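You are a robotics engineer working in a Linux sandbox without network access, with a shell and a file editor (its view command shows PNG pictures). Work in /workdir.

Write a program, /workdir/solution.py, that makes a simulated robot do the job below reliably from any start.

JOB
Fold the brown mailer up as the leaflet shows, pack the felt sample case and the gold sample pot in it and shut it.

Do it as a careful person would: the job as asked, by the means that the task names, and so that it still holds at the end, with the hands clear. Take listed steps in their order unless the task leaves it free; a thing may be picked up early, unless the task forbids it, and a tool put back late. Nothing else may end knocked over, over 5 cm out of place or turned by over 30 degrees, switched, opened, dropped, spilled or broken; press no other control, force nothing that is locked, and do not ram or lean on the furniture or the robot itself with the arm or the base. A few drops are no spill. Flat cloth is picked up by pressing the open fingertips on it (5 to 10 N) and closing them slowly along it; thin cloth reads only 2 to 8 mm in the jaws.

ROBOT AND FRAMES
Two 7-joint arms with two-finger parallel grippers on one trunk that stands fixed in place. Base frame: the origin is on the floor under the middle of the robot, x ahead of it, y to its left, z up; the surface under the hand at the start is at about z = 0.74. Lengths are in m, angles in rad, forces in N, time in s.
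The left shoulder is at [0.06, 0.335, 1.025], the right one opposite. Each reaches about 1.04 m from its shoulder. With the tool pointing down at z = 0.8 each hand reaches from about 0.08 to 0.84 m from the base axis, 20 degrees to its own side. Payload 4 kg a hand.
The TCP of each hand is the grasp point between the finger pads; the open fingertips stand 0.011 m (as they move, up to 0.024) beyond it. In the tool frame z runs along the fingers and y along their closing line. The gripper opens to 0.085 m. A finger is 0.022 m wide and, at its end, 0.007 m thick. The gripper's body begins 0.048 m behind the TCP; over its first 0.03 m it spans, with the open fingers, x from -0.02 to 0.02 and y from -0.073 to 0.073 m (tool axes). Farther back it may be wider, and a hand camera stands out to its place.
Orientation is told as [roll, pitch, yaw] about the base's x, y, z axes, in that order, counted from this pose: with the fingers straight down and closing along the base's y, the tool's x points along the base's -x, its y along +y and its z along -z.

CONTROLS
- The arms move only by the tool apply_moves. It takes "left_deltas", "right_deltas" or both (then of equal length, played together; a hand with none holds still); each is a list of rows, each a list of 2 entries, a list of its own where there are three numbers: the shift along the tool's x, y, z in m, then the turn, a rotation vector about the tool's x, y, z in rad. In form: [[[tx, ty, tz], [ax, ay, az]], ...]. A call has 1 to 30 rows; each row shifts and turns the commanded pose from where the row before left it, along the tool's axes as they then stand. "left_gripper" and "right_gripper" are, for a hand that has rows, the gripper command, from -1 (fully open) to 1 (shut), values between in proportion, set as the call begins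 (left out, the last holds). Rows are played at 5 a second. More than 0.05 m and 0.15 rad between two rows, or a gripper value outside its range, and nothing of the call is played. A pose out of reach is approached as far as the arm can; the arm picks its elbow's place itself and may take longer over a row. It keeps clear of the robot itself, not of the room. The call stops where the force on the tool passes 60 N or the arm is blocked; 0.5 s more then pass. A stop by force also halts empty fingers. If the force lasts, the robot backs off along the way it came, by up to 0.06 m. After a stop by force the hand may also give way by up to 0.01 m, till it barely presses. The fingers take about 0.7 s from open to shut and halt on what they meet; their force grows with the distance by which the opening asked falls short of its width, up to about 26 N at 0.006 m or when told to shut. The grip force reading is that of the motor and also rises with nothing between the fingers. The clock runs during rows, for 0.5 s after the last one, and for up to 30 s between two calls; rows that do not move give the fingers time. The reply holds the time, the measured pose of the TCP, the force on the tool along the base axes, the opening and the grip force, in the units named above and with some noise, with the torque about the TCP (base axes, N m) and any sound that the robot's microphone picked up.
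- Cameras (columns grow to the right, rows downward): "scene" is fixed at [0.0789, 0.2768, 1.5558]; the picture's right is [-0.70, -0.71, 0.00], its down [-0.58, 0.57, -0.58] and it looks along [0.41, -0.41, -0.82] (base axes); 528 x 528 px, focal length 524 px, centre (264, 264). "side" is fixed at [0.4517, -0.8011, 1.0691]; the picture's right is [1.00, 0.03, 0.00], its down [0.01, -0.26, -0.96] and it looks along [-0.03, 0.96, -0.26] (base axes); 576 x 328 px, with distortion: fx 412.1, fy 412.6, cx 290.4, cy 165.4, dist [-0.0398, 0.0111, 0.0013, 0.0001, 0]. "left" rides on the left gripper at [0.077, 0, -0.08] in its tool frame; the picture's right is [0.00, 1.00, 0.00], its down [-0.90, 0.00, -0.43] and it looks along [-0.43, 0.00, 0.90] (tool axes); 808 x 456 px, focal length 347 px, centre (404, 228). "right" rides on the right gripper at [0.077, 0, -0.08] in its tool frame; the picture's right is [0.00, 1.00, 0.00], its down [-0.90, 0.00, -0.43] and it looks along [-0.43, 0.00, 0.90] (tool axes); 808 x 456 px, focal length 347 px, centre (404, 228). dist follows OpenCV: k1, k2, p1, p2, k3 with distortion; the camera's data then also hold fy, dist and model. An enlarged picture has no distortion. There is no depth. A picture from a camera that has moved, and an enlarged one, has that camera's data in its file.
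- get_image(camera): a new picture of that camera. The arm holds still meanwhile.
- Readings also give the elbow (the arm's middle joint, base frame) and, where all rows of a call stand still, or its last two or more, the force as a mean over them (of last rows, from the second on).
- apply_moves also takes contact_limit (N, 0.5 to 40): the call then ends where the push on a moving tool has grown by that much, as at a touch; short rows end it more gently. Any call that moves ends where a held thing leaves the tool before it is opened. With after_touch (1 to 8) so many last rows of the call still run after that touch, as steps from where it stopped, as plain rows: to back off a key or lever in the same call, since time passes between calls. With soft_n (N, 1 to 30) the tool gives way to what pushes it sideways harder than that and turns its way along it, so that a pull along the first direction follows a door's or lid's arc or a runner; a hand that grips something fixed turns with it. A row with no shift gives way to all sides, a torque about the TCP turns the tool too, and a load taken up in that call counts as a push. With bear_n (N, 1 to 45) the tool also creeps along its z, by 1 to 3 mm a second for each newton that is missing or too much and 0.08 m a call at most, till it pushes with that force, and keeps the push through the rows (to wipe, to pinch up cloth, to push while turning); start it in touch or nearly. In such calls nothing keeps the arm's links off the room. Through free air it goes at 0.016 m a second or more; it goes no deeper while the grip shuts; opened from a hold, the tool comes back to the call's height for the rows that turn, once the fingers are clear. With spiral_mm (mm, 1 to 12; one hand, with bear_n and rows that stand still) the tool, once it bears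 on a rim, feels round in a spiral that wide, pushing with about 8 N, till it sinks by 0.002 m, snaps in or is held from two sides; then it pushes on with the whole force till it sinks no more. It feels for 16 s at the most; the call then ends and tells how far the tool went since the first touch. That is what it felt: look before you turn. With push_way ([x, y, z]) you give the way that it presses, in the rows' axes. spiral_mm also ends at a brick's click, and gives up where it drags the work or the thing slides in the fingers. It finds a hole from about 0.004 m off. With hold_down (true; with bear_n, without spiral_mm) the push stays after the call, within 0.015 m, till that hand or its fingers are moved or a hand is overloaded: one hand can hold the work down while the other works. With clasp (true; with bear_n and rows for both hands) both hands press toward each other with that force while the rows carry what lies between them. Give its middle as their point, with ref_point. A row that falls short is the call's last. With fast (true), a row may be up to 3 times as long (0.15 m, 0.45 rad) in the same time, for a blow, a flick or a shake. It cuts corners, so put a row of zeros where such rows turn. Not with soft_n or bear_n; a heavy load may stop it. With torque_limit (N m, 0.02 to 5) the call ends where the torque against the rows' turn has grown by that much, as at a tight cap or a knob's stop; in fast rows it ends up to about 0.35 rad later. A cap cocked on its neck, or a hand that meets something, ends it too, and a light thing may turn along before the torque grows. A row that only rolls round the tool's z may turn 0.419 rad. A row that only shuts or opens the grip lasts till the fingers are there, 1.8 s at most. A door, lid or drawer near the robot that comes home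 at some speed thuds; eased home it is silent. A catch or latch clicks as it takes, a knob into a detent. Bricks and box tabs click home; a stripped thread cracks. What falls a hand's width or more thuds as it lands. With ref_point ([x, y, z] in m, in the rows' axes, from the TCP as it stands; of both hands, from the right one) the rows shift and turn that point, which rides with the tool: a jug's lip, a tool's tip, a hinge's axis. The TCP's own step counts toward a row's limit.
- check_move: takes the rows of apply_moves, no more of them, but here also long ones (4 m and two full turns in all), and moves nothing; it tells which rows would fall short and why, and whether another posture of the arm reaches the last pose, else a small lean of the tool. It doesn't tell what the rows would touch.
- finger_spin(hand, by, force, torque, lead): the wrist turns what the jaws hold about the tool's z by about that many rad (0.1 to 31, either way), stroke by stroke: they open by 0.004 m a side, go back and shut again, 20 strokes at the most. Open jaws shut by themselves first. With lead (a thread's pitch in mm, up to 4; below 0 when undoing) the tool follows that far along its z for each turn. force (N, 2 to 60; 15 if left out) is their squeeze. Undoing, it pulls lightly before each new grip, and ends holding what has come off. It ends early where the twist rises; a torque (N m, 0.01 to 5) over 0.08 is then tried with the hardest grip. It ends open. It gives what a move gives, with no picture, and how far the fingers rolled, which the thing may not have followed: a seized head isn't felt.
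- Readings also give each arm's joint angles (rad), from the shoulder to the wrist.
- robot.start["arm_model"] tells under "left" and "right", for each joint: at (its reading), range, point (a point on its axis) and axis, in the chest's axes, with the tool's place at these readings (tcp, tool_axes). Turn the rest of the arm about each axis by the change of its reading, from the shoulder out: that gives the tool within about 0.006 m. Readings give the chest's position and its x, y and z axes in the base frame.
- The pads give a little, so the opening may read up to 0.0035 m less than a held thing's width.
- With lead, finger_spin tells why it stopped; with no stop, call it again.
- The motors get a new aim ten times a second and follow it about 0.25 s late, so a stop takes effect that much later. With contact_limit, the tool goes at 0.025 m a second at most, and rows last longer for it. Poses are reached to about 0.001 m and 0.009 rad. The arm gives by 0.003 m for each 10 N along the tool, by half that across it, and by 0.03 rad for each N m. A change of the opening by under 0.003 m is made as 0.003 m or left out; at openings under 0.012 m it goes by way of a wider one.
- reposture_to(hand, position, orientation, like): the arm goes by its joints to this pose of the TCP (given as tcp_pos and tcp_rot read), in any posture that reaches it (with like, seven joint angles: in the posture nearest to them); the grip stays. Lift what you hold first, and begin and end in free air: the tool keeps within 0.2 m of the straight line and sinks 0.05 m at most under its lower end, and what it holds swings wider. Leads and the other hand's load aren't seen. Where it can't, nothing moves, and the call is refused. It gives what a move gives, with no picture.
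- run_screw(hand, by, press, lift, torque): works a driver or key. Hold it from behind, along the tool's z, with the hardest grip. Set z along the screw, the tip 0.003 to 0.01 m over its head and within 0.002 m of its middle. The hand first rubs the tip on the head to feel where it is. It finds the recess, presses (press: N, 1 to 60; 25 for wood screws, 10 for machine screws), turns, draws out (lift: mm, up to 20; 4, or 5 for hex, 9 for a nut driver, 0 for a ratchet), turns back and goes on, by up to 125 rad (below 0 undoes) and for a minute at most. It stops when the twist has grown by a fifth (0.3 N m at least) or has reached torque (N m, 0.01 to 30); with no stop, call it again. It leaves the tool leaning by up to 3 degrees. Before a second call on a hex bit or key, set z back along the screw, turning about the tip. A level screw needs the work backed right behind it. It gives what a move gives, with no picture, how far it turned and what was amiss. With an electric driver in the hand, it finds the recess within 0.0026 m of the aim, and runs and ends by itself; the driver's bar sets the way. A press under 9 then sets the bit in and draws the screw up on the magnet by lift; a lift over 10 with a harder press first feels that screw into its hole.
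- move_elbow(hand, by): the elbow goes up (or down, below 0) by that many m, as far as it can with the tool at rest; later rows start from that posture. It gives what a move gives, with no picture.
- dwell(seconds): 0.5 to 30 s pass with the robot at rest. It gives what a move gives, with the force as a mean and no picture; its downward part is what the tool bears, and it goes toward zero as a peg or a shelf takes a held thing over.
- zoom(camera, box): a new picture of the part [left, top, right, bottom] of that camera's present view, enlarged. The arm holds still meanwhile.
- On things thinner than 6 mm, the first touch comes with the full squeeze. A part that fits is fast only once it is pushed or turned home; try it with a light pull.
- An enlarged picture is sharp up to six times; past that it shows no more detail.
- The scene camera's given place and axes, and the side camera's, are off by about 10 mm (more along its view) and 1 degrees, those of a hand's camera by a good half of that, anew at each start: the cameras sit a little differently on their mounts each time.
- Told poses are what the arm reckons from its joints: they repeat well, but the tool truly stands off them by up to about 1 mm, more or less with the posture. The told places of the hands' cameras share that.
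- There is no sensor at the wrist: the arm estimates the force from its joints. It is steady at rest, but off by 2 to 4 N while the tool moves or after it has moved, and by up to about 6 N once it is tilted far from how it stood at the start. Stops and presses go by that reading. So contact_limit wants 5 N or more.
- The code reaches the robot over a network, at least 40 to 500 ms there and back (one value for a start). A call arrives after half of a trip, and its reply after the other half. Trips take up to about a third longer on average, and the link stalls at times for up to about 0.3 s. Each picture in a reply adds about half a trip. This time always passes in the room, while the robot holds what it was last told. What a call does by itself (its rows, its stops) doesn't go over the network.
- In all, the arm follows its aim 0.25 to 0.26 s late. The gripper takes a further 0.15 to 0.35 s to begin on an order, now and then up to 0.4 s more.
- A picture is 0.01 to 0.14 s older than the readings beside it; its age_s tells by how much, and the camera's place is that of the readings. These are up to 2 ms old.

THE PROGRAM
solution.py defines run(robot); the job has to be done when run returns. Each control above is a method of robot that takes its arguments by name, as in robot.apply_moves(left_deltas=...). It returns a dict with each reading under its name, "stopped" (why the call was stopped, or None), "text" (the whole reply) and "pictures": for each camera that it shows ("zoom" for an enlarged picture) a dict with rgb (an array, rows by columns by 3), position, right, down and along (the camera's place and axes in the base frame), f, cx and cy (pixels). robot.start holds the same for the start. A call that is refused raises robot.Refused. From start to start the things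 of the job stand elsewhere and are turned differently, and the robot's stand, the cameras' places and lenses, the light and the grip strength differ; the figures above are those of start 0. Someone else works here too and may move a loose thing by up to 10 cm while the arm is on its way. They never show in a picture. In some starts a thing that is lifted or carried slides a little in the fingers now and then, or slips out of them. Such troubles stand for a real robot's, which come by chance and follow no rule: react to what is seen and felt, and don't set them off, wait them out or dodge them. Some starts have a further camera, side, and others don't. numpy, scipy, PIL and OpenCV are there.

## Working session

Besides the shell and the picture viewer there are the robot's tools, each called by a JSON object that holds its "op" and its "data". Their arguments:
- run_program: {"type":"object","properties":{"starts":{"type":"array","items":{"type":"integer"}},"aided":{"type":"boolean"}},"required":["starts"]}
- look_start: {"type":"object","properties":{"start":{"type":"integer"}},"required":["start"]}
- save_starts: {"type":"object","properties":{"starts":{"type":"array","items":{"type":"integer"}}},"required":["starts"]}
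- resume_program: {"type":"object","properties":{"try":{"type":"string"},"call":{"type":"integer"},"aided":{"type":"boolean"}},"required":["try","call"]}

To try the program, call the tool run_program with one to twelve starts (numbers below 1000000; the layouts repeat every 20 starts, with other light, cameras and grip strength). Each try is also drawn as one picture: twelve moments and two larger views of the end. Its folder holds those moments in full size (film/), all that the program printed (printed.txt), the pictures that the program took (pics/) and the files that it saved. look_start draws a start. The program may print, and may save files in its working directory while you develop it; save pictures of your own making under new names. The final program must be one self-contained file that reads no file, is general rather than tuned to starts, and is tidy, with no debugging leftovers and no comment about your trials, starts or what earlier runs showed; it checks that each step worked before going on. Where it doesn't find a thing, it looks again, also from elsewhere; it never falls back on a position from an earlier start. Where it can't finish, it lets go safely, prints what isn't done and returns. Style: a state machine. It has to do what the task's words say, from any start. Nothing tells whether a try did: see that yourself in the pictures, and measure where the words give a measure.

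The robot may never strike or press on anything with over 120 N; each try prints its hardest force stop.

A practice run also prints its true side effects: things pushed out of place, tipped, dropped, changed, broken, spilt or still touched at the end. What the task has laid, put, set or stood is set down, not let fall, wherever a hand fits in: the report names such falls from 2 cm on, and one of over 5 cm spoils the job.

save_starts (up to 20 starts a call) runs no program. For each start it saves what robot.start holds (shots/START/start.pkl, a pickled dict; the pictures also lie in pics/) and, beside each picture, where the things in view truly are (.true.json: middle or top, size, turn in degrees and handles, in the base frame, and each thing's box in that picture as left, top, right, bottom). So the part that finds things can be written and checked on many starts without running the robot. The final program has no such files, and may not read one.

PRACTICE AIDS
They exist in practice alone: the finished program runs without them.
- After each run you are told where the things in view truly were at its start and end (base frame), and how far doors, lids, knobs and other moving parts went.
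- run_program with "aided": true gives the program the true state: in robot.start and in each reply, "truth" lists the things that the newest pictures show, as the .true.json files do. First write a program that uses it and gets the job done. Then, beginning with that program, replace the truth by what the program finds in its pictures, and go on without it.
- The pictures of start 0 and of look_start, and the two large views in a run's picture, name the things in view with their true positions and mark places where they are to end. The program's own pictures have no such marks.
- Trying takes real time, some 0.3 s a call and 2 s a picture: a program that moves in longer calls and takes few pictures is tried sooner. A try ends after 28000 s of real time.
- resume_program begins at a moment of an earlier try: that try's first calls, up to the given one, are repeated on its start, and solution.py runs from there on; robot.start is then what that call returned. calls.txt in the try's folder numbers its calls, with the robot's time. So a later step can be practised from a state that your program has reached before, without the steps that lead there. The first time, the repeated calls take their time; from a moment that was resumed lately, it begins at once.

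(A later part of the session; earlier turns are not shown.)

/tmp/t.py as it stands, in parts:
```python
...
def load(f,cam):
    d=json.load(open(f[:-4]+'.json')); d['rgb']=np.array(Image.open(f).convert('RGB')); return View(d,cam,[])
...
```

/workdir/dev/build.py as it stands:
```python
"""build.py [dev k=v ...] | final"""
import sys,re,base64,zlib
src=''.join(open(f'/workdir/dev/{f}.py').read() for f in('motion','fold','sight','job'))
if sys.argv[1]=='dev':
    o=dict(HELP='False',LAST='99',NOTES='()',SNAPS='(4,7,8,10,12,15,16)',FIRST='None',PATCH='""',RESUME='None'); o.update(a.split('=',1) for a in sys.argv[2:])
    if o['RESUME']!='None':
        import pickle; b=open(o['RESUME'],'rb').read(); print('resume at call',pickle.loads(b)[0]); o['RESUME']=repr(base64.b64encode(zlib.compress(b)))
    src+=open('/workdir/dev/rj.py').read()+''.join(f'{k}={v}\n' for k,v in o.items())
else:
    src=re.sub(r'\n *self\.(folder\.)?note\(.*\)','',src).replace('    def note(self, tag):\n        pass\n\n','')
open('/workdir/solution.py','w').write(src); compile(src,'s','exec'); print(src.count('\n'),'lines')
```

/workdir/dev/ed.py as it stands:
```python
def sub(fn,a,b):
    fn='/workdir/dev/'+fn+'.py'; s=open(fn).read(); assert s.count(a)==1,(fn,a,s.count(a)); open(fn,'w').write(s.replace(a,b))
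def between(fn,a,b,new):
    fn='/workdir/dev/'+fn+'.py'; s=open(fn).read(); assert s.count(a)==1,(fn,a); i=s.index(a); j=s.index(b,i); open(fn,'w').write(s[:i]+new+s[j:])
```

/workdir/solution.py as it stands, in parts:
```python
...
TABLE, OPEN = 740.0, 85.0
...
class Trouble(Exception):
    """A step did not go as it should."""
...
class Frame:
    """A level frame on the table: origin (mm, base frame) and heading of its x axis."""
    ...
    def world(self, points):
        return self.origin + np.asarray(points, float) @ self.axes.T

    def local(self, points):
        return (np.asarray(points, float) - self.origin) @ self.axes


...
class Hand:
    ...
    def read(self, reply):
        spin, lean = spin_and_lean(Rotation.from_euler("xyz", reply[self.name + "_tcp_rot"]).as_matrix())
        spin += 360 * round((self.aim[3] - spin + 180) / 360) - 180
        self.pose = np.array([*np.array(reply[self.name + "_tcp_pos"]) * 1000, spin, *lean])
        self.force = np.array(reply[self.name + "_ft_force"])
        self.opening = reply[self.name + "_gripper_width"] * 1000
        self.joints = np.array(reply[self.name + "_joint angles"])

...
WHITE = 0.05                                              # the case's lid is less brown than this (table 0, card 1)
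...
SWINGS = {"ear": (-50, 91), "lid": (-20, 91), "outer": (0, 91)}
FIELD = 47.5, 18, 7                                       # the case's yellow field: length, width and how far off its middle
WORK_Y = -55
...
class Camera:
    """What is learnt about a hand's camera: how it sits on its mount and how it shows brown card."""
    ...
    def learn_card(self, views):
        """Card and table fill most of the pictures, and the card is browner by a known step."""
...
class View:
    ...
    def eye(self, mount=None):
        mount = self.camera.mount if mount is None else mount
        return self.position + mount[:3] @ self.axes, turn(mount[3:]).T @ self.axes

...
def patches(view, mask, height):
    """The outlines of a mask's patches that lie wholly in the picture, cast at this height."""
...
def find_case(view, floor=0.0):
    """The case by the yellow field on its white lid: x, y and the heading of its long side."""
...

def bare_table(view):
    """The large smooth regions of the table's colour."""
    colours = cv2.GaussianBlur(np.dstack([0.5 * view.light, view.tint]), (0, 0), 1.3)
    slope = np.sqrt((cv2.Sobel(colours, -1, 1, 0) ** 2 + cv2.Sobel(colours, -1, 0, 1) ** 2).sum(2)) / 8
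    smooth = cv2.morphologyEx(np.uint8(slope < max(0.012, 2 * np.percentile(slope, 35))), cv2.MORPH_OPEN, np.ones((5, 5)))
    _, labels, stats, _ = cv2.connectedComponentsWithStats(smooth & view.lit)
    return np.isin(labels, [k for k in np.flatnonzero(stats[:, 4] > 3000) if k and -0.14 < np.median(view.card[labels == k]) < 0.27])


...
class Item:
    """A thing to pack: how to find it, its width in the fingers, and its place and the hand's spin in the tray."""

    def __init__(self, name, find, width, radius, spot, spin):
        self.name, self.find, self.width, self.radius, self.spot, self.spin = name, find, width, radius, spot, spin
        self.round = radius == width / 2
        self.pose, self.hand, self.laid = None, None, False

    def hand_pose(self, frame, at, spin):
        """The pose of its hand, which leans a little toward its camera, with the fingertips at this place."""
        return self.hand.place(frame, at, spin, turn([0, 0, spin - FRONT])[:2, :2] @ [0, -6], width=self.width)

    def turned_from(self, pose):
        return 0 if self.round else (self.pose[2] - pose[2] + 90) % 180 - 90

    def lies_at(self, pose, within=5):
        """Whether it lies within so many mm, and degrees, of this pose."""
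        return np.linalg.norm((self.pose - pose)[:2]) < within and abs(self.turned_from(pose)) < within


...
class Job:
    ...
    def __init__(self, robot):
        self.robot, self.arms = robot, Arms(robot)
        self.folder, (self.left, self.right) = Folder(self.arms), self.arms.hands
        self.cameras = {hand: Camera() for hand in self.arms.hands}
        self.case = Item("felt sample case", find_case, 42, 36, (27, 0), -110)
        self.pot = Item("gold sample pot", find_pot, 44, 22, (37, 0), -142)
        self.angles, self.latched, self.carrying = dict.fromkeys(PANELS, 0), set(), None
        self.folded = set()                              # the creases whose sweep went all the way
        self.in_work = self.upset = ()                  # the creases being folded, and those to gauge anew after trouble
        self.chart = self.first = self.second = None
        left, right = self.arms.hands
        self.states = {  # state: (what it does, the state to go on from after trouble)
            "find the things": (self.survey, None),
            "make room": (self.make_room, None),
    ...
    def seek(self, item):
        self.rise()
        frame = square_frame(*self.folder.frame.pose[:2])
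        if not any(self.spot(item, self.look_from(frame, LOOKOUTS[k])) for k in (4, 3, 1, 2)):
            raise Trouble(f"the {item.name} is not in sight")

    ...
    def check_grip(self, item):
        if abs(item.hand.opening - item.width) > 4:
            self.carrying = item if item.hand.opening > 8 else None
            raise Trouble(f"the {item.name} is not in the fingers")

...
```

View /tmp/pot.png

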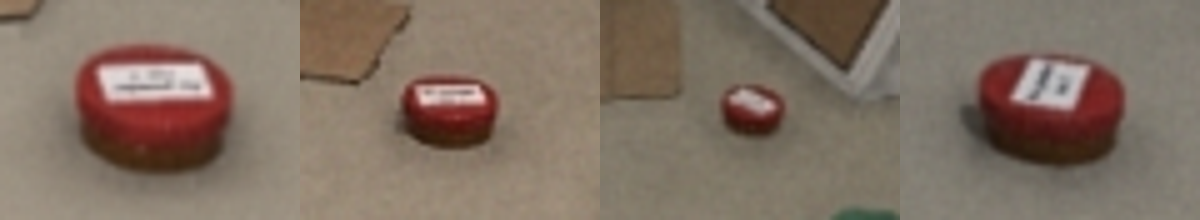

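```bash
cd /workdir/dev; python - <<'E'
from ed import *
import re
src={n:open(f'/workdir/dev/{n}.py').read() for n in ('sight','job')}
assert 'def bare_table(view):' in src['sight']
sub('sight','''def bare_table(view):''','''def find_fallen_case(view, floor=0.0):
    """The case either way up: by its white outline, less the flanks that face the camera, or else by its field."""
    for shade in -0.3, -0.15, WHITE:
        for outline in patches(view, view.lit & (view.card < shade), floor + 17):
            middle, sides, angle = cv2.minAreaRect(outline)
            flanks = np.sort(sides)[::-1] - CASE_SIZE
            if flanks.min() > -4 and flanks.max() < 14 and cv2.contourArea(outline) > 0.85 * np.prod(sides):
                top = Frame(*middle, TABLE, angle + 90 * (sides[1] > sides[0]))
                away = -np.sign(top.local(view.eye()[0])[:2])
                return np.array([*top.world((*(away * flanks.clip(0) / 2), 0))[:2], top.yaw])
    return find_case(view, floor)


def bare_table(view):''')
sub('sight','FIELD = 47.5, 18, 7 ','CASE_SIZE = 58, 42\nFIELD = 47.5, 18, 7 ')
sub('job','''    """A thing to pack: how to find it, its width in the fingers, and its place and the hand's spin in the tray."""

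    def __init__(self, name, find, width, radius, spot, spin):
        self.name, self.find, self.width, self.radius, self.spot, self.spin = name, find, width, radius, spot, spin
''','''    """A thing to pack: how to find it (upright, and once it has been lost), its width in the fingers,
    and its place and the hand's spin in the tray."""

    def __init__(self, name, find, find_fallen, width, radius, spot, spin):
        self.name, self.width, self.radius, self.spot, self.spin = name, width, radius, spot, spin
        self.find, self.find_fallen = find, find_fallen
''')
sub('job','find_case, 42,','find_case, find_fallen_case, 42,')
sub('job','find_pot, 44,','find_pot, find_pot, 44,')
sub('job','''            raise Trouble(f"the {item.name} is not in sight")''','''            item.find = item.find_fallen
            raise Trouble(f"the {item.name} is not in sight")''')
sub('job','''            raise Trouble(f"the {item.name} is not in the fingers")''','''            item.find = item.find_fallen
            raise Trouble(f"the {item.name} is not in the fingers")''')
E
cd /workdir; python dev/build.py final; diff dev/final_v3.py solution.py; cp solution.py dev/final_v4.py; python -m pyflakes solution.py 2>/dev/null; python - <<'E'
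import sys,glob; sys.path.insert(0,'/workdir'); sys.path.insert(0,'/tmp')
from t import *
fs=sorted(glob.glob('runs/069_start1000/pics/*_left.png')); cam=Camera(); cam.learn_card([load(f,cam) for f in fs[:3]])
for f in fs[-35:-22]: print(f[-12:], find_fallen_case(load(f,cam)))
E
```

```text
1722 lines
780a781
> CASE_SIZE = 58, 42
1058a1060,1072
> def find_fallen_case(view, floor=0.0):
>     """The case either way up: by its white outline, less the flanks that face the camera, or else by its field."""
>     for shade in -0.3, -0.15, WHITE:
>         for outline in patches(view, view.lit & (view.card < shade), floor + 17):
>             middle, sides, angle = cv2.minAreaRect(outline)
>             flanks = np.sort(sides)[::-1] - CASE_SIZE
>             if flanks.min() > -4 and flanks.max() < 14 and cv2.contourArea(outline) > 0.85 * np.prod(sides):
>                 top = Frame(*middle, TABLE, angle + 90 * (sides[1] > sides[0]))
>                 away = -np.sign(top.local(view.eye()[0])[:2])
>                 return np.array([*top.world((*(away * flanks.clip(0) / 2), 0))[:2], top.yaw])
>     return find_case(view, floor)
> 
> 
1136c1150,1151
<     """A thing to pack: how to find it, its width in the fingers, and its place and the hand's spin in the tray."""
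---
>     """A thing to pack: how to find it (upright, and once it has been lost), its width in the fingers,
>     and its place and the hand's spin in the tray."""
1138,1139c1153,1155
<     def __init__(self, name, find, width, radius, spot, spin):
<         self.name, self.find, self.width, self.radius, self.spot, self.spin = name, find, width, radius, spot, spin
---
>     def __init__(self, name, find, find_fallen, width, radius, spot, spin):
>         self.name, self.width, self.radius, self.spot, self.spin = name, width, radius, spot, spin
>         self.find, self.find_fallen = find, find_fallen
1172,1173c1188,1189
<         self.case = Item("felt sample case", find_case, 42, 36, (27, 0), -110)
<         self.pot = Item("gold sample pot", find_pot, 44, 22, (37, 0), -142)
---
>         self.case = Item("felt sample case", find_case, find_fallen_case, 42, 36, (27, 0), -110)
>         self.pot = Item("gold sample pot", find_pot, find_pot, 44, 22, (37, 0), -142)
1271a1288
>             item.find = item.find_fallen
1615a1633
>             item.find = item.find_fallen
434_left.png [485.77419679 249.5518316  121.33459854]
442_left.png [485.71470369 249.50304383 121.62599373]
444_left.png [485.61752854 249.48322396 121.25290298]
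449_left.png [484.54352904 241.65933424 121.47165108]
451_left.png [484.4321512  241.46392493 121.56093597]
453_left.png [484.4296799  241.08006222 121.21779633]
460_left.png None
475_left.png [399.09689367 147.28645667  42.58662415]
477_left.png [398.92273903 147.42559212  42.61763763]
483_left.png [399.27652689 140.4244375   42.28923035]
488_left.png [399.69133896 145.7378749   41.51344681]
491_left.png [400.48305681 146.52412977  39.68400192]
494_left.png [399.23036275 146.93334601  42.61141586]
```

{"op": "run_program", "data": {"starts": [1000,1101,1104,1105,1108,1109,1113,1114,1115,1116,1119]}}

```text
start 1000: the program ran to its end; ended at 1131 s after 615 calls; force stops 0; side effects: none; picture: runs/070_start1000/film.png
truly, at the start (base frame, m): brown mailer middle [0.378, -0.091, 0.741], turned -81.0 degrees; felt sample case middle [0.473, 0.232, 0.748], turned 121.0 degrees; brown mailer inside top [0.382, -0.09, 0.743], turned -81.0 degrees; gold sample pot middle [0.528, -0.282, 0.748], turned -175.0 degrees; brown mailer left lid wing middle [0.53, 0.039, 0.741], turned to 0.0 degrees (shut 90.0, open 0.0); brown mailer left back ear middle [0.443, 0.036, 0.741], turned to 0.0 degrees (shut 90.0, open 0.0); brown mailer lid middle [0.546, -0.063, 0.741], turned to -0.0 degrees (shut 90.0, open 0.0); brown mailer tuck flap middle [0.626, -0.05, 0.741], turned to -0.0 degrees (shut 90.0, open 0.0); brown mailer left wall top middle [0.352, 0.063, 0.741], turned to 0.0 degrees (shut 90.0, open 0.0); brown mailer left inner wall middle [0.347, 0.094, 0.741], turned to 0.0 degrees (shut 90.0, open 0.0); brown mailer left outer wall middle [0.358, 0.03, 0.741], turned to -0.0 degrees (shut 90.0, open 0.0); brown mailer back wall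 middle [0.463, -0.077, 0.741], turned to -0.0 degrees (shut 90.0, open 0.0); mailer leaflet middle [0.8, -0.009, 0.873], turned -83.0 degrees; brown mailer right inner wall middle [0.409, -0.277, 0.741], turned to 0.0 degrees (shut 90.0, open 0.0); brown mailer right wall top middle [0.403, -0.245, 0.741], turned to 0.0 degrees (shut 90.0, open 0.0); brown mailer right outer wall middle [0.398, -0.212, 0.741], turned to -0.0 degrees (shut 90.0, open 0.0)
truly, at the end (base frame, m): brown mailer middle [0.454, -0.062, 0.741], turned -89.0 degrees; felt sample case middle [0.457, -0.035, 0.751], turned 20.0 degrees; brown mailer inside top [0.458, -0.062, 0.743], turned -89.0 degrees; gold sample pot middle [0.454, -0.1, 0.751], turned -166.0 degrees; brown mailer left wall top middle [0.452, 0.028, 0.801], turned to 85.9 degrees (shut 90.0, open 0.0); brown mailer right wall top middle [0.455, -0.153, 0.801], turned to 89.6 degrees (shut 90.0, open 0.0); brown mailer left outer wall middle [0.452, 0.031, 0.771], turned to 89.5 degrees (shut 90.0, open 0.0); brown mailer left lid wing middle [0.453, 0.018, 0.777], turned to 93.3 degrees (shut 90.0, open 0.0); brown mailer left inner wall middle [0.452, 0.024, 0.772], turned to 93.4 degrees (shut 90.0, open 0.0); brown mailer right outer wall middle [0.455, -0.156, 0.771], turned to 89.5 degrees (shut 90.0, open 0.0); brown mailer right lid wing middle [0.455, -0.144, 0.777], turned to 91.5 degrees (shut 90.0, open 0.0); brown mailer left back ear middle [0.483, 0.028, 0.769], turned to 89.5 degrees (shut 90.0, open 0.0); brown mailer right inner wall middle [0.455, -0.149, 0.772], turned to 89.7 degrees (shut 90.0, open 0.0); brown mailer left front ear middle [0.42, 0.027, 0.77], turned to 89.5 degrees (shut 90.0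, open 0.0); brown mailer right front ear middle [0.423, -0.153, 0.77], turned to 89.5 degrees (shut 90.0, open 0.0); brown mailer right back ear middle [0.486, -0.152, 0.769], turned to 89.5 degrees (shut 90.0, open 0.0)
truly, parts that move: brown mailer left lid wing turns from 90 (shut) to 0 (open) degrees: 0 at the start, -1.4 to 172 on the way, 93.3 at the end; brown mailer left back ear turns from 90 (shut) to 0 (open) degrees: 0 at the start, -78.5 to 134.8 on the way, 89.5 at the end; brown mailer lid turns from 90 (shut) to 0 (open) degrees: -0 at the start, -23.9 to 91.1 on the way, 91.1 at the end; brown mailer tuck flap turns from 90 (shut) to 0 (open) degrees: -0 at the start, -27.6 to 116 on the way, 88.5 at the end; brown mailer left wall top turns from 90 (shut) to 0 (open) degrees: 0 at the start, -3.7 to 98 on the way, 85.9 at the end; brown mailer left inner wall turns from 90 (shut) to 0 (open) degrees: 0 at the start, -12.4 to 109.6 on the way, 93.4 at the end; brown mailer left outer wall turns from 90 (shut) to 0 (open) degrees: -0 at the start, -0.6 to 90.4 on the way, 89.5 at the end; brown mailer back wall turns from 90 (shut) to 0 (open) degrees: -0 at the start, -0 to 163 on the way, 91.2 at the end
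Trouble at 'pack the felt sample case': the felt sample case is not in the fingers
Trouble at 'pack the felt sample case': the felt sample case is not in the fingers
Done: the mailer is folded, packed and shut.

start 1101: the program ran to its end; ended at 823 s after 534 calls; force stops 0; side effects: none; picture: runs/070_start1101/film.png
truly, at the start (base frame, m): brown mailer middle [0.432, 0.022, 0.741], turned -53.0 degrees; felt sample case middle [0.64, 0.287, 0.748], turned 163.0 degrees; brown mailer inside top [0.435, 0.024, 0.743], turned -53.0 degrees; gold sample pot middle [0.531, -0.24, 0.748], turned -29.0 degrees; brown mailer left lid wing middle [0.506, 0.208, 0.741], turned to 0.0 degrees (shut 90.0, open 0.0); brown mailer left back ear middle [0.43, 0.165, 0.741], turned to 0.0 degrees (shut 90.0, open 0.0); brown mailer lid middle [0.568, 0.125, 0.741], turned to -0.0 degrees (shut 90.0, open 0.0); brown mailer back wall middle [0.5, 0.074, 0.741], turned to -0.0 degrees (shut 90.0, open 0.0); brown mailer tuck flap middle [0.632, 0.174, 0.741], turned to -0.0 degrees (shut 90.0, open 0.0); brown mailer left outer wall middle [0.358, 0.12, 0.741], turned to -0.0 degrees (shut 90.0, open 0.0); brown mailer left wall top middle [0.338, 0.146, 0.741], turned to 0.0 degrees (shut 90.0, open 0.0); brown mailer left inner wall middle [0.318, 0.172, 0.741], turned to 0.0 degrees (shut 90.0, open 0.0); brown mailer right lid wing middle [0.631, 0.043, 0.741], turned to 0.0 degrees (shut 90.0, open 0.0); brown mailer right inner wall middle [0.545, -0.128, 0.741], turned to 0.0 degrees (shut 90.0, open 0.0); brown mailer right back ear middle [0.569, -0.018, 0.741], turned to 0.0 degrees (shut 90.0, open 0.0); brown mailer right wall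 top middle [0.526, -0.102, 0.741], turned to 0.0 degrees (shut 90.0, open 0.0)
truly, at the end (base frame, m): brown mailer middle [0.445, -0.055, 0.741], turned -91.0 degrees; felt sample case middle [0.447, -0.025, 0.751], turned 19.0 degrees; brown mailer inside top [0.449, -0.055, 0.743], turned -91.0 degrees; gold sample pot middle [0.445, -0.091, 0.751], turned -7.0 degrees; brown mailer left wall top middle [0.446, 0.036, 0.801], turned to 89.8 degrees (shut 90.0, open 0.0); brown mailer right wall top middle [0.443, -0.145, 0.8], turned to 91.0 degrees (shut 90.0, open 0.0); brown mailer left outer wall middle [0.446, 0.039, 0.771], turned to 89.5 degrees (shut 90.0, open 0.0); brown mailer left lid wing middle [0.446, 0.026, 0.777], turned to 92.4 degrees (shut 90.0, open 0.0); brown mailer right lid wing middle [0.444, -0.137, 0.776], turned to 90.1 degrees (shut 90.0, open 0.0); brown mailer right outer wall middle [0.443, -0.148, 0.771], turned to 89.5 degrees (shut 90.0, open 0.0); brown mailer left inner wall middle [0.446, 0.032, 0.772], turned to 89.5 degrees (shut 90.0, open 0.0); brown mailer right inner wall middle [0.443, -0.141, 0.771], turned to 88.3 degrees (shut 90.0, open 0.0); brown mailer left back ear middle [0.477, 0.035, 0.769], turned to 89.5 degrees (shut 90.0, open 0.0); brown mailer right front ear middle [0.411, -0.144, 0.77], turned to 89.5 degrees (shut 90.0, open 0.0); brown mailer left front ear middle [0.414, 0.036, 0.77], turned to 89.5 degrees (shut 90.0, open 0.0); brown mailer right back ear middle [0.474, -0.145, 0.769], turned to 89.5 degrees (shut 90.0, open 0.0)
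truly, parts that move: brown mailer left lid wing turns from 90 (shut) to 0 (open) degrees: 0 at the start, -1.4 to 172 on the way, 92.4 at the end; brown mailer left back ear turns from 90 (shut) to 0 (open) degrees: 0 at the start, -70.4 to 133.1 on the way, 89.5 at the end; brown mailer lid turns from 90 (shut) to 0 (open) degrees: -0 at the start, -24.5 to 91.2 on the way, 91.2 at the end; brown mailer back wall turns from 90 (shut) to 0 (open) degrees: -0 at the start, -0 to 162 on the way, 91.2 at the end; brown mailer tuck flap turns from 90 (shut) to 0 (open) degrees: -0 at the start, -27.7 to 115.5 on the way, 88.3 at the end; brown mailer left outer wall turns from 90 (shut) to 0 (open) degrees: -0 at the start, -1.1 to 90.4 on the way, 89.5 at the end; brown mailer left wall top turns from 90 (shut) to 0 (open) degrees: 0 at the start, -3.6 to 98 on the way, 89.8 at the end; brown mailer left inner wall turns from 90 (shut) to 0 (open) degrees: 0 at the start, -11.7 to 108.5 on the way, 89.5 at the end
Done: the mailer is folded, packed and shut.

start 1104: the program ran to its end; ended at 929 s after 535 calls; force stops 0; side effects: none; picture: runs/070_start1104/film.png
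truly, at the start (base frame, m): brown mailer middle [0.415, -0.025, 0.741], turned -116.0 degrees; felt sample case middle [0.686, 0.257, 0.748], turned 133.0 degrees; brown mailer inside top [0.419, -0.027, 0.743], turned -116.0 degrees; gold sample pot middle [0.533, -0.29, 0.748], turned 17.0 degrees; brown mailer left inner wall middle [0.497, 0.145, 0.741], turned to 0.0 degrees (shut 90.0, open 0.0); brown mailer left wall top middle [0.483, 0.116, 0.741], turned to 0.0 degrees (shut 90.0, open 0.0); brown mailer right lid wing middle [0.525, -0.192, 0.741], turned to 0.0 degrees (shut 90.0, open 0.0); brown mailer right back ear middle [0.442, -0.165, 0.741], turned to 0.0 degrees (shut 90.0, open 0.0); brown mailer left outer wall middle [0.469, 0.086, 0.741], turned to -0.0 degrees (shut 90.0, open 0.0); brown mailer left front ear middle [0.389, 0.115, 0.741], turned to -0.0 degrees (shut 90.0, open 0.0); brown mailer left back ear middle [0.541, 0.042, 0.741], turned to 0.0 degrees (shut 90.0, open 0.0); brown mailer right inner wall middle [0.334, -0.195, 0.741], turned to 0.0 degrees (shut 90.0, open 0.0); brown mailer right wall top middle [0.348, -0.165, 0.741], turned to 0.0 degrees (shut 90.0, open 0.0); brown mailer right outer wall middle [0.362, -0.136, 0.741], turned to -0.0 degrees (shut 90.0, open 0.0); brown mailer lid middle [0.569, -0.099, 0.741], turned to -0.0 degrees (shut 90.0, open 0.0); brown mailer back wall middle [0.493, -0.062, 0.741], turned to -0.0 degrees (shut 90.0, open 0.0)
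truly, at the end (base frame, m): brown mailer middle [0.446, -0.055, 0.741], turned -88.0 degrees; felt sample case middle [0.448, -0.024, 0.751], turned 21.0 degrees; brown mailer inside top [0.45, -0.054, 0.743], turned -88.0 degrees; gold sample pot middle [0.449, -0.093, 0.751], turned 27.0 degrees; brown mailer left wall top middle [0.443, 0.036, 0.801], turned to 89.4 degrees (shut 90.0, open 0.0); brown mailer right wall top middle [0.449, -0.145, 0.8], turned to 90.6 degrees (shut 90.0, open 0.0); brown mailer left outer wall middle [0.442, 0.039, 0.771], turned to 89.5 degrees (shut 90.0, open 0.0); brown mailer left lid wing middle [0.443, 0.026, 0.777], turned to 93.8 degrees (shut 90.0, open 0.0); brown mailer right outer wall middle [0.449, -0.148, 0.771], turned to 89.5 degrees (shut 90.0, open 0.0); brown mailer right lid wing middle [0.449, -0.136, 0.776], turned to 91.0 degrees (shut 90.0, open 0.0); brown mailer left inner wall middle [0.443, 0.032, 0.772], turned to 89.9 degrees (shut 90.0, open 0.0); brown mailer right inner wall middle [0.449, -0.141, 0.771], turned to 88.7 degrees (shut 90.0, open 0.0); brown mailer left back ear middle [0.474, 0.037, 0.769], turned to 89.5 degrees (shut 90.0, open 0.0); brown mailer left front ear middle [0.411, 0.034, 0.77], turned to 89.5 degrees (shut 90.0, open 0.0); brown mailer right front ear middle [0.417, -0.146, 0.77], turned to 89.5 degrees (shut 90.0, open 0.0); brown mailer right back ear middle [0.48, -0.144, 0.769], turned to 89.5 degrees (shut 90.0, open 0.0)
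truly, parts that move: brown mailer left inner wall turns from 90 (shut) to 0 (open) degrees: 0 at the start, -11.7 to 109.9 on the way, 89.9 at the end; brown mailer left wall top turns from 90 (shut) to 0 (open) degrees: 0 at the start, -3.5 to 98 on the way, 89.4 at the end; brown mailer right lid wing turns from 90 (shut) to 0 (open) degrees: 0 at the start, 0 to 172 on the way, 91 at the end; brown mailer right back ear turns from 90 (shut) to 0 (open) degrees: 0 at the start, -77 to 130.6 on the way, 89.5 at the end; brown mailer left outer wall turns from 90 (shut) to 0 (open) degrees: -0 at the start, -0.6 to 90.5 on the way, 89.5 at the end; brown mailer left front ear turns from 90 (shut) to 0 (open) degrees: -0 at the start, -78.8 to 144 on the way, 89.5 at the end; brown mailer left back ear turns from 90 (shut) to 0 (open) degrees: 0 at the start, -77 to 131.6 on the way, 89.5 at the end; brown mailer right inner wall turns from 90 (shut) to 0 (open) degrees: 0 at the start, -13.8 to 110.9 on the way, 88.7 at the end
Done: the mailer is folded, packed and shut.

start 1105: the program ran to its end; ended at 880 s after 556 calls; force stops 0; side effects: none; picture: runs/070_start1105/film.png
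truly, at the start (base frame, m): brown mailer middle [0.488, 0.148, 0.741], turned -151.0 degrees; felt sample case middle [0.475, 0.422, 0.748], turned -62.0 degrees; brown mailer inside top [0.49, 0.144, 0.743], turned -151.0 degrees; gold sample pot middle [0.529, -0.218, 0.748], turned -106.0 degrees; brown mailer left front ear middle [0.548, 0.277, 0.741], turned to -0.0 degrees (shut 90.0, open 0.0); brown mailer front wall middle [0.447, 0.223, 0.741], turned to 0.0 degrees (shut 90.0, open 0.0); brown mailer right lid wing middle [0.479, -0.052, 0.741], turned to 0.0 degrees (shut 90.0, open 0.0); brown mailer left outer wall middle [0.596, 0.207, 0.741], turned to -0.0 degrees (shut 90.0, open 0.0); brown mailer left wall top middle [0.625, 0.223, 0.741], turned to 0.0 degrees (shut 90.0, open 0.0); brown mailer left inner wall middle [0.653, 0.238, 0.741], turned to 0.0 degrees (shut 90.0, open 0.0); brown mailer right back ear middle [0.428, 0.019, 0.741], turned to 0.0 degrees (shut 90.0, open 0.0); brown mailer lid middle [0.57, -0.002, 0.741], turned to -0.0 degrees (shut 90.0, open 0.0); brown mailer tuck flap middle [0.608, -0.073, 0.741], turned to -0.0 degrees (shut 90.0, open 0.0); brown mailer right front ear middle [0.347, 0.167, 0.741], turned to -0.0 degrees (shut 90.0, open 0.0); brown mailer back wall middle [0.529, 0.072, 0.741], turned to -0.0 degrees (shut 90.0, open 0.0); brown mailer right wall top middle [0.351, 0.073, 0.741], turned to 0.0 degrees (shut 90.0, open 0.0)
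truly, at the end (base frame, m): brown mailer middle [0.444, -0.061, 0.741], turned -89.0 degrees; felt sample case middle [0.446, -0.033, 0.751], turned -158.0 degrees; brown mailer inside top [0.448, -0.061, 0.743], turned -89.0 degrees; gold sample pot middle [0.448, -0.099, 0.751], turned -67.0 degrees; brown mailer right wall top middle [0.446, -0.151, 0.801], turned to 79.8 degrees (shut 90.0, open 0.0); brown mailer left wall top middle [0.442, 0.029, 0.801], turned to 83.4 degrees (shut 90.0, open 0.0); brown mailer right lid wing middle [0.446, -0.143, 0.777], turned to 90.3 degrees (shut 90.0, open 0.0); brown mailer right outer wall middle [0.446, -0.155, 0.771], turned to 89.6 degrees (shut 90.0, open 0.0); brown mailer left outer wall middle [0.442, 0.032, 0.771], turned to 89.6 degrees (shut 90.0, open 0.0); brown mailer left lid wing middle [0.443, 0.02, 0.777], turned to 92.9 degrees (shut 90.0, open 0.0); brown mailer right inner wall middle [0.446, -0.147, 0.773], turned to 99.4 degrees (shut 90.0, open 0.0); brown mailer left inner wall middle [0.442, 0.025, 0.772], turned to 95.8 degrees (shut 90.0, open 0.0); brown mailer right front ear middle [0.414, -0.152, 0.77], turned to 89.5 degrees (shut 90.0, open 0.0); brown mailer left back ear middle [0.473, 0.03, 0.769], turned to 89.5 degrees (shut 90.0, open 0.0); brown mailer right back ear middle [0.477, -0.151, 0.769], turned to 89.5 degrees (shut 90.0, open 0.0); brown mailer left front ear middle [0.41, 0.028, 0.77], turned to 89.5 degrees (shut 90.0, open 0.0)
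truly, parts that move: brown mailer left front ear turns from 90 (shut) to 0 (open) degrees: -0 at the start, -78.9 to 147.7 on the way, 89.5 at the end; brown mailer front wall turns from 90 (shut) to 0 (open) degrees: 0 at the start, 0 to 161.5 on the way, 89.2 at the end; brown mailer right lid wing turns from 90 (shut) to 0 (open) degrees: 0 at the start, 0 to 172 on the way, 90.3 at the end; brown mailer left outer wall turns from 90 (shut) to 0 (open) degrees: -0 at the start, -2.5 to 90.4 on the way, 89.6 at the end; brown mailer left wall top turns from 90 (shut) to 0 (open) degrees: 0 at the start, -3.6 to 98 on the way, 83.4 at the end; brown mailer left inner wall turns from 90 (shut) to 0 (open) degrees: 0 at the start, -11.3 to 110.4 on the way, 95.8 at the end; brown mailer right back ear turns from 90 (shut) to 0 (open) degrees: 0 at the start, -73.9 to 128.2 on the way, 89.5 at the end; brown mailer lid turns from 90 (shut) to 0 (open) degrees: -0 at the start, -23.9 to 90.9 on the way, 90.9 at the end
Done: the mailer is folded, packed and shut.

start 1108: the program ran to its end; ended at 1007 s after 523 calls; force stops 0; side effects: none; picture: runs/070_start1108/film.png
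truly, at the start (base frame, m): brown mailer middle [0.408, -0.025, 0.741], turned -69.0 degrees; felt sample case middle [0.363, 0.251, 0.748], turned -87.0 degrees; brown mailer inside top [0.412, -0.023, 0.743], turned -69.0 degrees; gold sample pot middle [0.288, -0.275, 0.748], turned 13.0 degrees; brown mailer right inner wall middle [0.475, -0.2, 0.741], turned to 0.0 degrees (shut 90.0, open 0.0); brown mailer right wall top middle [0.464, -0.17, 0.741], turned to 0.0 degrees (shut 90.0, open 0.0); brown mailer right outer wall middle [0.452, -0.14, 0.741], turned to -0.0 degrees (shut 90.0, open 0.0); brown mailer right front ear middle [0.37, -0.162, 0.741], turned to -0.0 degrees (shut 90.0, open 0.0); brown mailer left back ear middle [0.446, 0.113, 0.741], turned to 0.0 degrees (shut 90.0, open 0.0); brown mailer left inner wall middle [0.341, 0.151, 0.741], turned to 0.0 degrees (shut 90.0, open 0.0); brown mailer left wall top middle [0.352, 0.121, 0.741], turned to 0.0 degrees (shut 90.0, open 0.0); brown mailer right back ear middle [0.528, -0.102, 0.741], turned to 0.0 degrees (shut 90.0, open 0.0); brown mailer left outer wall middle [0.364, 0.09, 0.741], turned to -0.0 degrees (shut 90.0, open 0.0); brown mailer left lid wing middle [0.531, 0.133, 0.741], turned to 0.0 degrees (shut 90.0, open 0.0); brown mailer left front ear middle [0.288, 0.052, 0.741], turned to -0.0 degrees (shut 90.0, open 0.0); brown mailer back wall middle [0.489, 0.006, 0.741], turned to -0.0 degrees (shut 90.0, open 0.0)
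truly, at the end (base frame, m): brown mailer middle [0.444, -0.058, 0.741], turned -89.0 degrees; felt sample case middle [0.445, -0.029, 0.751], turned -159.0 degrees; brown mailer inside top [0.448, -0.058, 0.743], turned -89.0 degrees; gold sample pot middle [0.446, -0.096, 0.751], turned 52.0 degrees; brown mailer left wall top middle [0.441, 0.033, 0.801], turned to 88.5 degrees (shut 90.0, open 0.0); brown mailer right wall top middle [0.446, -0.148, 0.8], turned to 90.5 degrees (shut 90.0, open 0.0); brown mailer left outer wall middle [0.441, 0.036, 0.771], turned to 89.5 degrees (shut 90.0, open 0.0); brown mailer right outer wall middle [0.446, -0.151, 0.771], turned to 89.5 degrees (shut 90.0, open 0.0); brown mailer right lid wing middle [0.446, -0.139, 0.776], turned to 91.6 degrees (shut 90.0, open 0.0); brown mailer left lid wing middle [0.442, 0.023, 0.777], turned to 94.7 degrees (shut 90.0, open 0.0); brown mailer left inner wall middle [0.441, 0.029, 0.772], turned to 90.8 degrees (shut 90.0, open 0.0); brown mailer right inner wall middle [0.446, -0.144, 0.771], turned to 88.8 degrees (shut 90.0, open 0.0); brown mailer left back ear middle [0.472, 0.033, 0.769], turned to 89.5 degrees (shut 90.0, open 0.0); brown mailer right front ear middle [0.414, -0.149, 0.77], turned to 89.5 degrees (shut 90.0, open 0.0); brown mailer right back ear middle [0.477, -0.147, 0.769], turned to 89.5 degrees (shut 90.0, open 0.0); brown mailer left front ear middle [0.409, 0.032, 0.77], turned to 89.5 degrees (shut 90.0, open 0.0)
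truly, parts that move: brown mailer right inner wall turns from 90 (shut) to 0 (open) degrees: 0 at the start, -12.8 to 113.6 on the way, 88.8 at the end; brown mailer right wall top turns from 90 (shut) to 0 (open) degrees: 0 at the start, -3.4 to 94.9 on the way, 90.5 at the end; brown mailer right outer wall turns from 90 (shut) to 0 (open) degrees: -0 at the start, -0.1 to 91 on the way, 89.5 at the end; brown mailer right front ear turns from 90 (shut) to 0 (open) degrees: -0 at the start, -77.7 to 139.2 on the way, 89.5 at the end; brown mailer left back ear turns from 90 (shut) to 0 (open) degrees: 0 at the start, -73.2 to 136.4 on the way, 89.5 at the end; brown mailer left inner wall turns from 90 (shut) to 0 (open) degrees: 0 at the start, -12.3 to 108.3 on the way, 90.8 at the end; brown mailer left wall top turns from 90 (shut) to 0 (open) degrees: 0 at the start, -3.5 to 98.1 on the way, 88.5 at the end; brown mailer right back ear turns from 90 (shut) to 0 (open) degrees: 0 at the start, -73.2 to 132.2 on the way, 89.5 at the end
Done: the mailer is folded, packed and shut.

start 1109: the program ran to its end; ended at 1045 s after 698 calls; force stops 0; side effects: none; picture: runs/070_start1109/film.png
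truly, at the start (base frame, m): brown mailer middle [0.5, 0.041, 0.741], turned -124.0 degrees; felt sample case middle [0.378, 0.26, 0.748], turned -16.0 degrees; brown mailer inside top [0.504, 0.039, 0.743], turned -124.0 degrees; gold sample pot middle [0.423, -0.209, 0.748], turned -97.0 degrees; brown mailer right back ear middle [0.507, -0.101, 0.741], turned to 0.0 degrees (shut 90.0, open 0.0); brown mailer right lid wing middle [0.586, -0.14, 0.741], turned to 0.0 degrees (shut 90.0, open 0.0); brown mailer left front ear middle [0.493, 0.184, 0.741], turned to -0.0 degrees (shut 90.0, open 0.0); brown mailer left inner wall middle [0.604, 0.198, 0.741], turned to 0.0 degrees (shut 90.0, open 0.0); brown mailer right inner wall middle [0.396, -0.115, 0.741], turned to 0.0 degrees (shut 90.0, open 0.0); brown mailer left wall top middle [0.586, 0.171, 0.741], turned to 0.0 degrees (shut 90.0, open 0.0); brown mailer right wall top middle [0.414, -0.088, 0.741], turned to 0.0 degrees (shut 90.0, open 0.0); brown mailer right outer wall middle [0.432, -0.061, 0.741], turned to -0.0 degrees (shut 90.0, open 0.0); brown mailer left outer wall middle [0.568, 0.144, 0.741], turned to -0.0 degrees (shut 90.0, open 0.0); brown mailer lid middle [0.642, -0.053, 0.741], turned to -0.0 degrees (shut 90.0, open 0.0); brown mailer back wall middle [0.572, -0.006, 0.741], turned to -0.0 degrees (shut 90.0, open 0.0); brown mailer front wall middle [0.429, 0.089, 0.741], turned to 0.0 degrees (shut 90.0, open 0.0)
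truly, at the end (base frame, m): brown mailer middle [0.45, -0.052, 0.741], turned -94.0 degrees; felt sample case middle [0.453, -0.025, 0.751], turned -164.0 degrees; brown mailer inside top [0.454, -0.052, 0.743], turned -94.0 degrees; gold sample pot middle [0.448, -0.09, 0.751], turned -63.0 degrees; brown mailer left wall top middle [0.456, 0.038, 0.801], turned to 88.8 degrees (shut 90.0, open 0.0); brown mailer right wall top middle [0.444, -0.142, 0.8], turned to 90.5 degrees (shut 90.0, open 0.0); brown mailer left outer wall middle [0.456, 0.042, 0.771], turned to 89.5 degrees (shut 90.0, open 0.0); brown mailer left lid wing middle [0.456, 0.029, 0.777], turned to 92.6 degrees (shut 90.0, open 0.0); brown mailer right outer wall middle [0.444, -0.145, 0.771], turned to 89.5 degrees (shut 90.0, open 0.0); brown mailer right lid wing middle [0.445, -0.133, 0.776], turned to 90.3 degrees (shut 90.0, open 0.0); brown mailer left inner wall middle [0.456, 0.035, 0.772], turned to 90.5 degrees (shut 90.0, open 0.0); brown mailer right inner wall middle [0.444, -0.138, 0.771], turned to 88.8 degrees (shut 90.0, open 0.0); brown mailer left back ear middle [0.487, 0.036, 0.769], turned to 89.5 degrees (shut 90.0, open 0.0); brown mailer left front ear middle [0.424, 0.04, 0.77], turned to 89.5 degrees (shut 90.0, open 0.0); brown mailer right front ear middle [0.412, -0.14, 0.77], turned to 89.5 degrees (shut 90.0, open 0.0); brown mailer right back ear middle [0.475, -0.144, 0.769], turned to 89.5 degrees (shut 90.0, open 0.0)
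truly, parts that move: brown mailer right back ear turns from 90 (shut) to 0 (open) degrees: 0 at the start, -67 to 130 on the way, 89.5 at the end; brown mailer right lid wing turns from 90 (shut) to 0 (open) degrees: 0 at the start, 0 to 172 on the way, 90.3 at the end; brown mailer left front ear turns from 90 (shut) to 0 (open) degrees: -0 at the start, -78.4 to 149.5 on the way, 89.5 at the end; brown mailer left inner wall turns from 90 (shut) to 0 (open) degrees: 0 at the start, -11.9 to 106.8 on the way, 90.5 at the end; brown mailer right inner wall turns from 90 (shut) to 0 (open) degrees: 0 at the start, -13.5 to 119.8 on the way, 88.8 at the end; brown mailer left wall top turns from 90 (shut) to 0 (open) degrees: 0 at the start, -3.6 to 98.1 on the way, 88.8 at the end; brown mailer right wall top turns from 90 (shut) to 0 (open) degrees: 0 at the start, -3.3 to 93.9 on the way, 90.5 at the end; brown mailer right outer wall turns from 90 (shut) to 0 (open) degrees: -0 at the start, -0.1 to 90.4 on the way, 89.5 at the end
Trouble at 'roll the right wall in': the tabs did not click
Done: the mailer is folded, packed and shut.

start 1113: the program ran to its end; ended at 920 s after 532 calls; force stops 0; side effects: none; picture: runs/070_start1113/film.png
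truly, at the start (base frame, m): brown mailer middle [0.432, 0.033, 0.741], turned -78.0 degrees; felt sample case middle [0.355, 0.298, 0.748], turned -63.0 degrees; brown mailer inside top [0.436, 0.034, 0.743], turned -78.0 degrees; gold sample pot middle [0.47, -0.26, 0.748], turned -22.0 degrees; brown mailer left back ear middle [0.491, 0.163, 0.741], turned to 0.0 degrees (shut 90.0, open 0.0); brown mailer left inner wall middle [0.394, 0.218, 0.741], turned to 0.0 degrees (shut 90.0, open 0.0); brown mailer left lid wing middle [0.578, 0.17, 0.741], turned to 0.0 degrees (shut 90.0, open 0.0); brown mailer left wall top middle [0.4, 0.186, 0.741], turned to 0.0 degrees (shut 90.0, open 0.0); brown mailer left outer wall middle [0.407, 0.154, 0.741], turned to -0.0 degrees (shut 90.0, open 0.0); brown mailer back wall middle [0.516, 0.051, 0.741], turned to -0.0 degrees (shut 90.0, open 0.0); brown mailer lid middle [0.599, 0.068, 0.741], turned to -0.0 degrees (shut 90.0, open 0.0); brown mailer right wall top middle [0.463, -0.119, 0.741], turned to 0.0 degrees (shut 90.0, open 0.0); brown mailer right outer wall middle [0.457, -0.087, 0.741], turned to -0.0 degrees (shut 90.0, open 0.0); brown mailer left front ear middle [0.326, 0.129, 0.741], turned to -0.0 degrees (shut 90.0, open 0.0); brown mailer right inner wall middle [0.47, -0.151, 0.741], turned to 0.0 degrees (shut 90.0, open 0.0); brown mailer right front ear middle [0.372, -0.096, 0.741], turned to -0.0 degrees (shut 90.0, open 0.0)
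truly, at the end (base frame, m): brown mailer middle [0.461, -0.057, 0.741], turned -89.0 degrees; felt sample case middle [0.462, -0.029, 0.751], turned -159.0 degrees; brown mailer inside top [0.465, -0.057, 0.743], turned -89.0 degrees; gold sample pot middle [0.463, -0.094, 0.751], turned 16.0 degrees; brown mailer left wall top middle [0.459, 0.033, 0.801], turned to 88.4 degrees (shut 90.0, open 0.0); brown mailer right wall top middle [0.463, -0.148, 0.801], turned to 82.7 degrees (shut 90.0, open 0.0); brown mailer left outer wall middle [0.459, 0.036, 0.771], turned to 89.5 degrees (shut 90.0, open 0.0); brown mailer left lid wing middle [0.46, 0.024, 0.777], turned to 92.5 degrees (shut 90.0, open 0.0); brown mailer right outer wall middle [0.463, -0.151, 0.771], turned to 89.6 degrees (shut 90.0, open 0.0); brown mailer right lid wing middle [0.463, -0.139, 0.776], turned to 90.9 degrees (shut 90.0, open 0.0); brown mailer left inner wall middle [0.459, 0.029, 0.772], turned to 90.9 degrees (shut 90.0, open 0.0); brown mailer right inner wall middle [0.463, -0.144, 0.772], turned to 96.5 degrees (shut 90.0, open 0.0); brown mailer left back ear middle [0.49, 0.033, 0.769], turned to 89.5 degrees (shut 90.0, open 0.0); brown mailer left front ear middle [0.427, 0.032, 0.77], turned to 89.5 degrees (shut 90.0, open 0.0); brown mailer right front ear middle [0.431, -0.148, 0.77], turned to 89.5 degrees (shut 90.0, open 0.0); brown mailer right back ear middle [0.494, -0.147, 0.769], turned to 89.5 degrees (shut 90.0, open 0.0)
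truly, parts that move: brown mailer left back ear turns from 90 (shut) to 0 (open) degrees: 0 at the start, -75.5 to 135 on the way, 89.5 at the end; brown mailer left inner wall turns from 90 (shut) to 0 (open) degrees: 0 at the start, -14.5 to 107.6 on the way, 90.9 at the end; brown mailer left lid wing turns from 90 (shut) to 0 (open) degrees: 0 at the start, -1.5 to 172 on the way, 92.5 at the end; brown mailer left wall top turns from 90 (shut) to 0 (open) degrees: 0 at the start, -3.8 to 98.1 on the way, 88.4 at the end; brown mailer left outer wall turns from 90 (shut) to 0 (open) degrees: -0 at the start, -2.5 to 90.5 on the way, 89.5 at the end; brown mailer back wall turns from 90 (shut) to 0 (open) degrees: -0 at the start, -0 to 162.8 on the way, 91.1 at the end; brown mailer lid turns from 90 (shut) to 0 (open) degrees: -0 at the start, -23.8 to 91.3 on the way, 91.3 at the end; brown mailer right wall top turns from 90 (shut) to 0 (open) degrees: 0 at the start, -3.5 to 86.4 on the way, 82.7 at the end
Done: the mailer is folded, packed and shut.

start 1114: the program ran to its end; ended at 988 s after 524 calls; force stops 0; side effects: none; picture: runs/070_start1114/film.png
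truly, at the start (base frame, m): brown mailer middle [0.466, -0.018, 0.741], turned -97.0 degrees; felt sample case middle [0.491, 0.345, 0.748], turned 49.0 degrees; brown mailer inside top [0.47, -0.018, 0.743], turned -97.0 degrees; gold sample pot middle [0.426, -0.306, 0.748], turned 153.0 degrees; brown mailer right inner wall middle [0.445, -0.205, 0.741], turned to 0.0 degrees (shut 90.0, open 0.0); brown mailer right wall top middle [0.448, -0.172, 0.741], turned to 0.0 degrees (shut 90.0, open 0.0); brown mailer right back ear middle [0.537, -0.141, 0.741], turned to 0.0 degrees (shut 90.0, open 0.0); brown mailer right outer wall middle [0.452, -0.14, 0.741], turned to -0.0 degrees (shut 90.0, open 0.0); brown mailer right lid wing middle [0.625, -0.14, 0.741], turned to 0.0 degrees (shut 90.0, open 0.0); brown mailer right front ear middle [0.369, -0.122, 0.741], turned to -0.0 degrees (shut 90.0, open 0.0); brown mailer left inner wall middle [0.488, 0.169, 0.741], turned to 0.0 degrees (shut 90.0, open 0.0); brown mailer left wall top middle [0.484, 0.137, 0.741], turned to 0.0 degrees (shut 90.0, open 0.0); brown mailer left front ear middle [0.396, 0.106, 0.741], turned to -0.0 degrees (shut 90.0, open 0.0); brown mailer left outer wall middle [0.481, 0.105, 0.741], turned to -0.0 degrees (shut 90.0, open 0.0); brown mailer back wall middle [0.552, -0.028, 0.741], turned to -0.0 degrees (shut 90.0, open 0.0); brown mailer left back ear middle [0.564, 0.087, 0.741], turned to 0.0 degrees (shut 90.0, open 0.0)
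truly, at the end (base frame, m): brown mailer middle [0.439, -0.055, 0.741], turned -90.0 degrees; felt sample case middle [0.44, -0.026, 0.751], turned 20.0 degrees; brown mailer inside top [0.443, -0.055, 0.743], turned -90.0 degrees; gold sample pot middle [0.441, -0.092, 0.751], turned -170.0 degrees; brown mailer left wall top middle [0.439, 0.036, 0.801], turned to 88.5 degrees (shut 90.0, open 0.0); brown mailer right wall top middle [0.439, -0.145, 0.8], turned to 91.3 degrees (shut 90.0, open 0.0); brown mailer left outer wall middle [0.439, 0.039, 0.771], turned to 89.5 degrees (shut 90.0, open 0.0); brown mailer left lid wing middle [0.44, 0.026, 0.777], turned to 94.5 degrees (shut 90.0, open 0.0); brown mailer right lid wing middle [0.44, -0.136, 0.777], turned to 91.2 degrees (shut 90.0, open 0.0); brown mailer right outer wall middle [0.439, -0.148, 0.771], turned to 89.5 degrees (shut 90.0, open 0.0); brown mailer left inner wall middle [0.439, 0.032, 0.772], turned to 90.8 degrees (shut 90.0, open 0.0); brown mailer right inner wall middle [0.439, -0.141, 0.771], turned to 88.0 degrees (shut 90.0, open 0.0); brown mailer left back ear middle [0.47, 0.035, 0.769], turned to 89.5 degrees (shut 90.0, open 0.0); brown mailer right front ear middle [0.407, -0.145, 0.77], turned to 89.5 degrees (shut 90.0, open 0.0); brown mailer right back ear middle [0.47, -0.145, 0.769], turned to 89.5 degrees (shut 90.0, open 0.0); brown mailer left front ear middle [0.407, 0.036, 0.77], turned to 89.5 degrees (shut 90.0, open 0.0)
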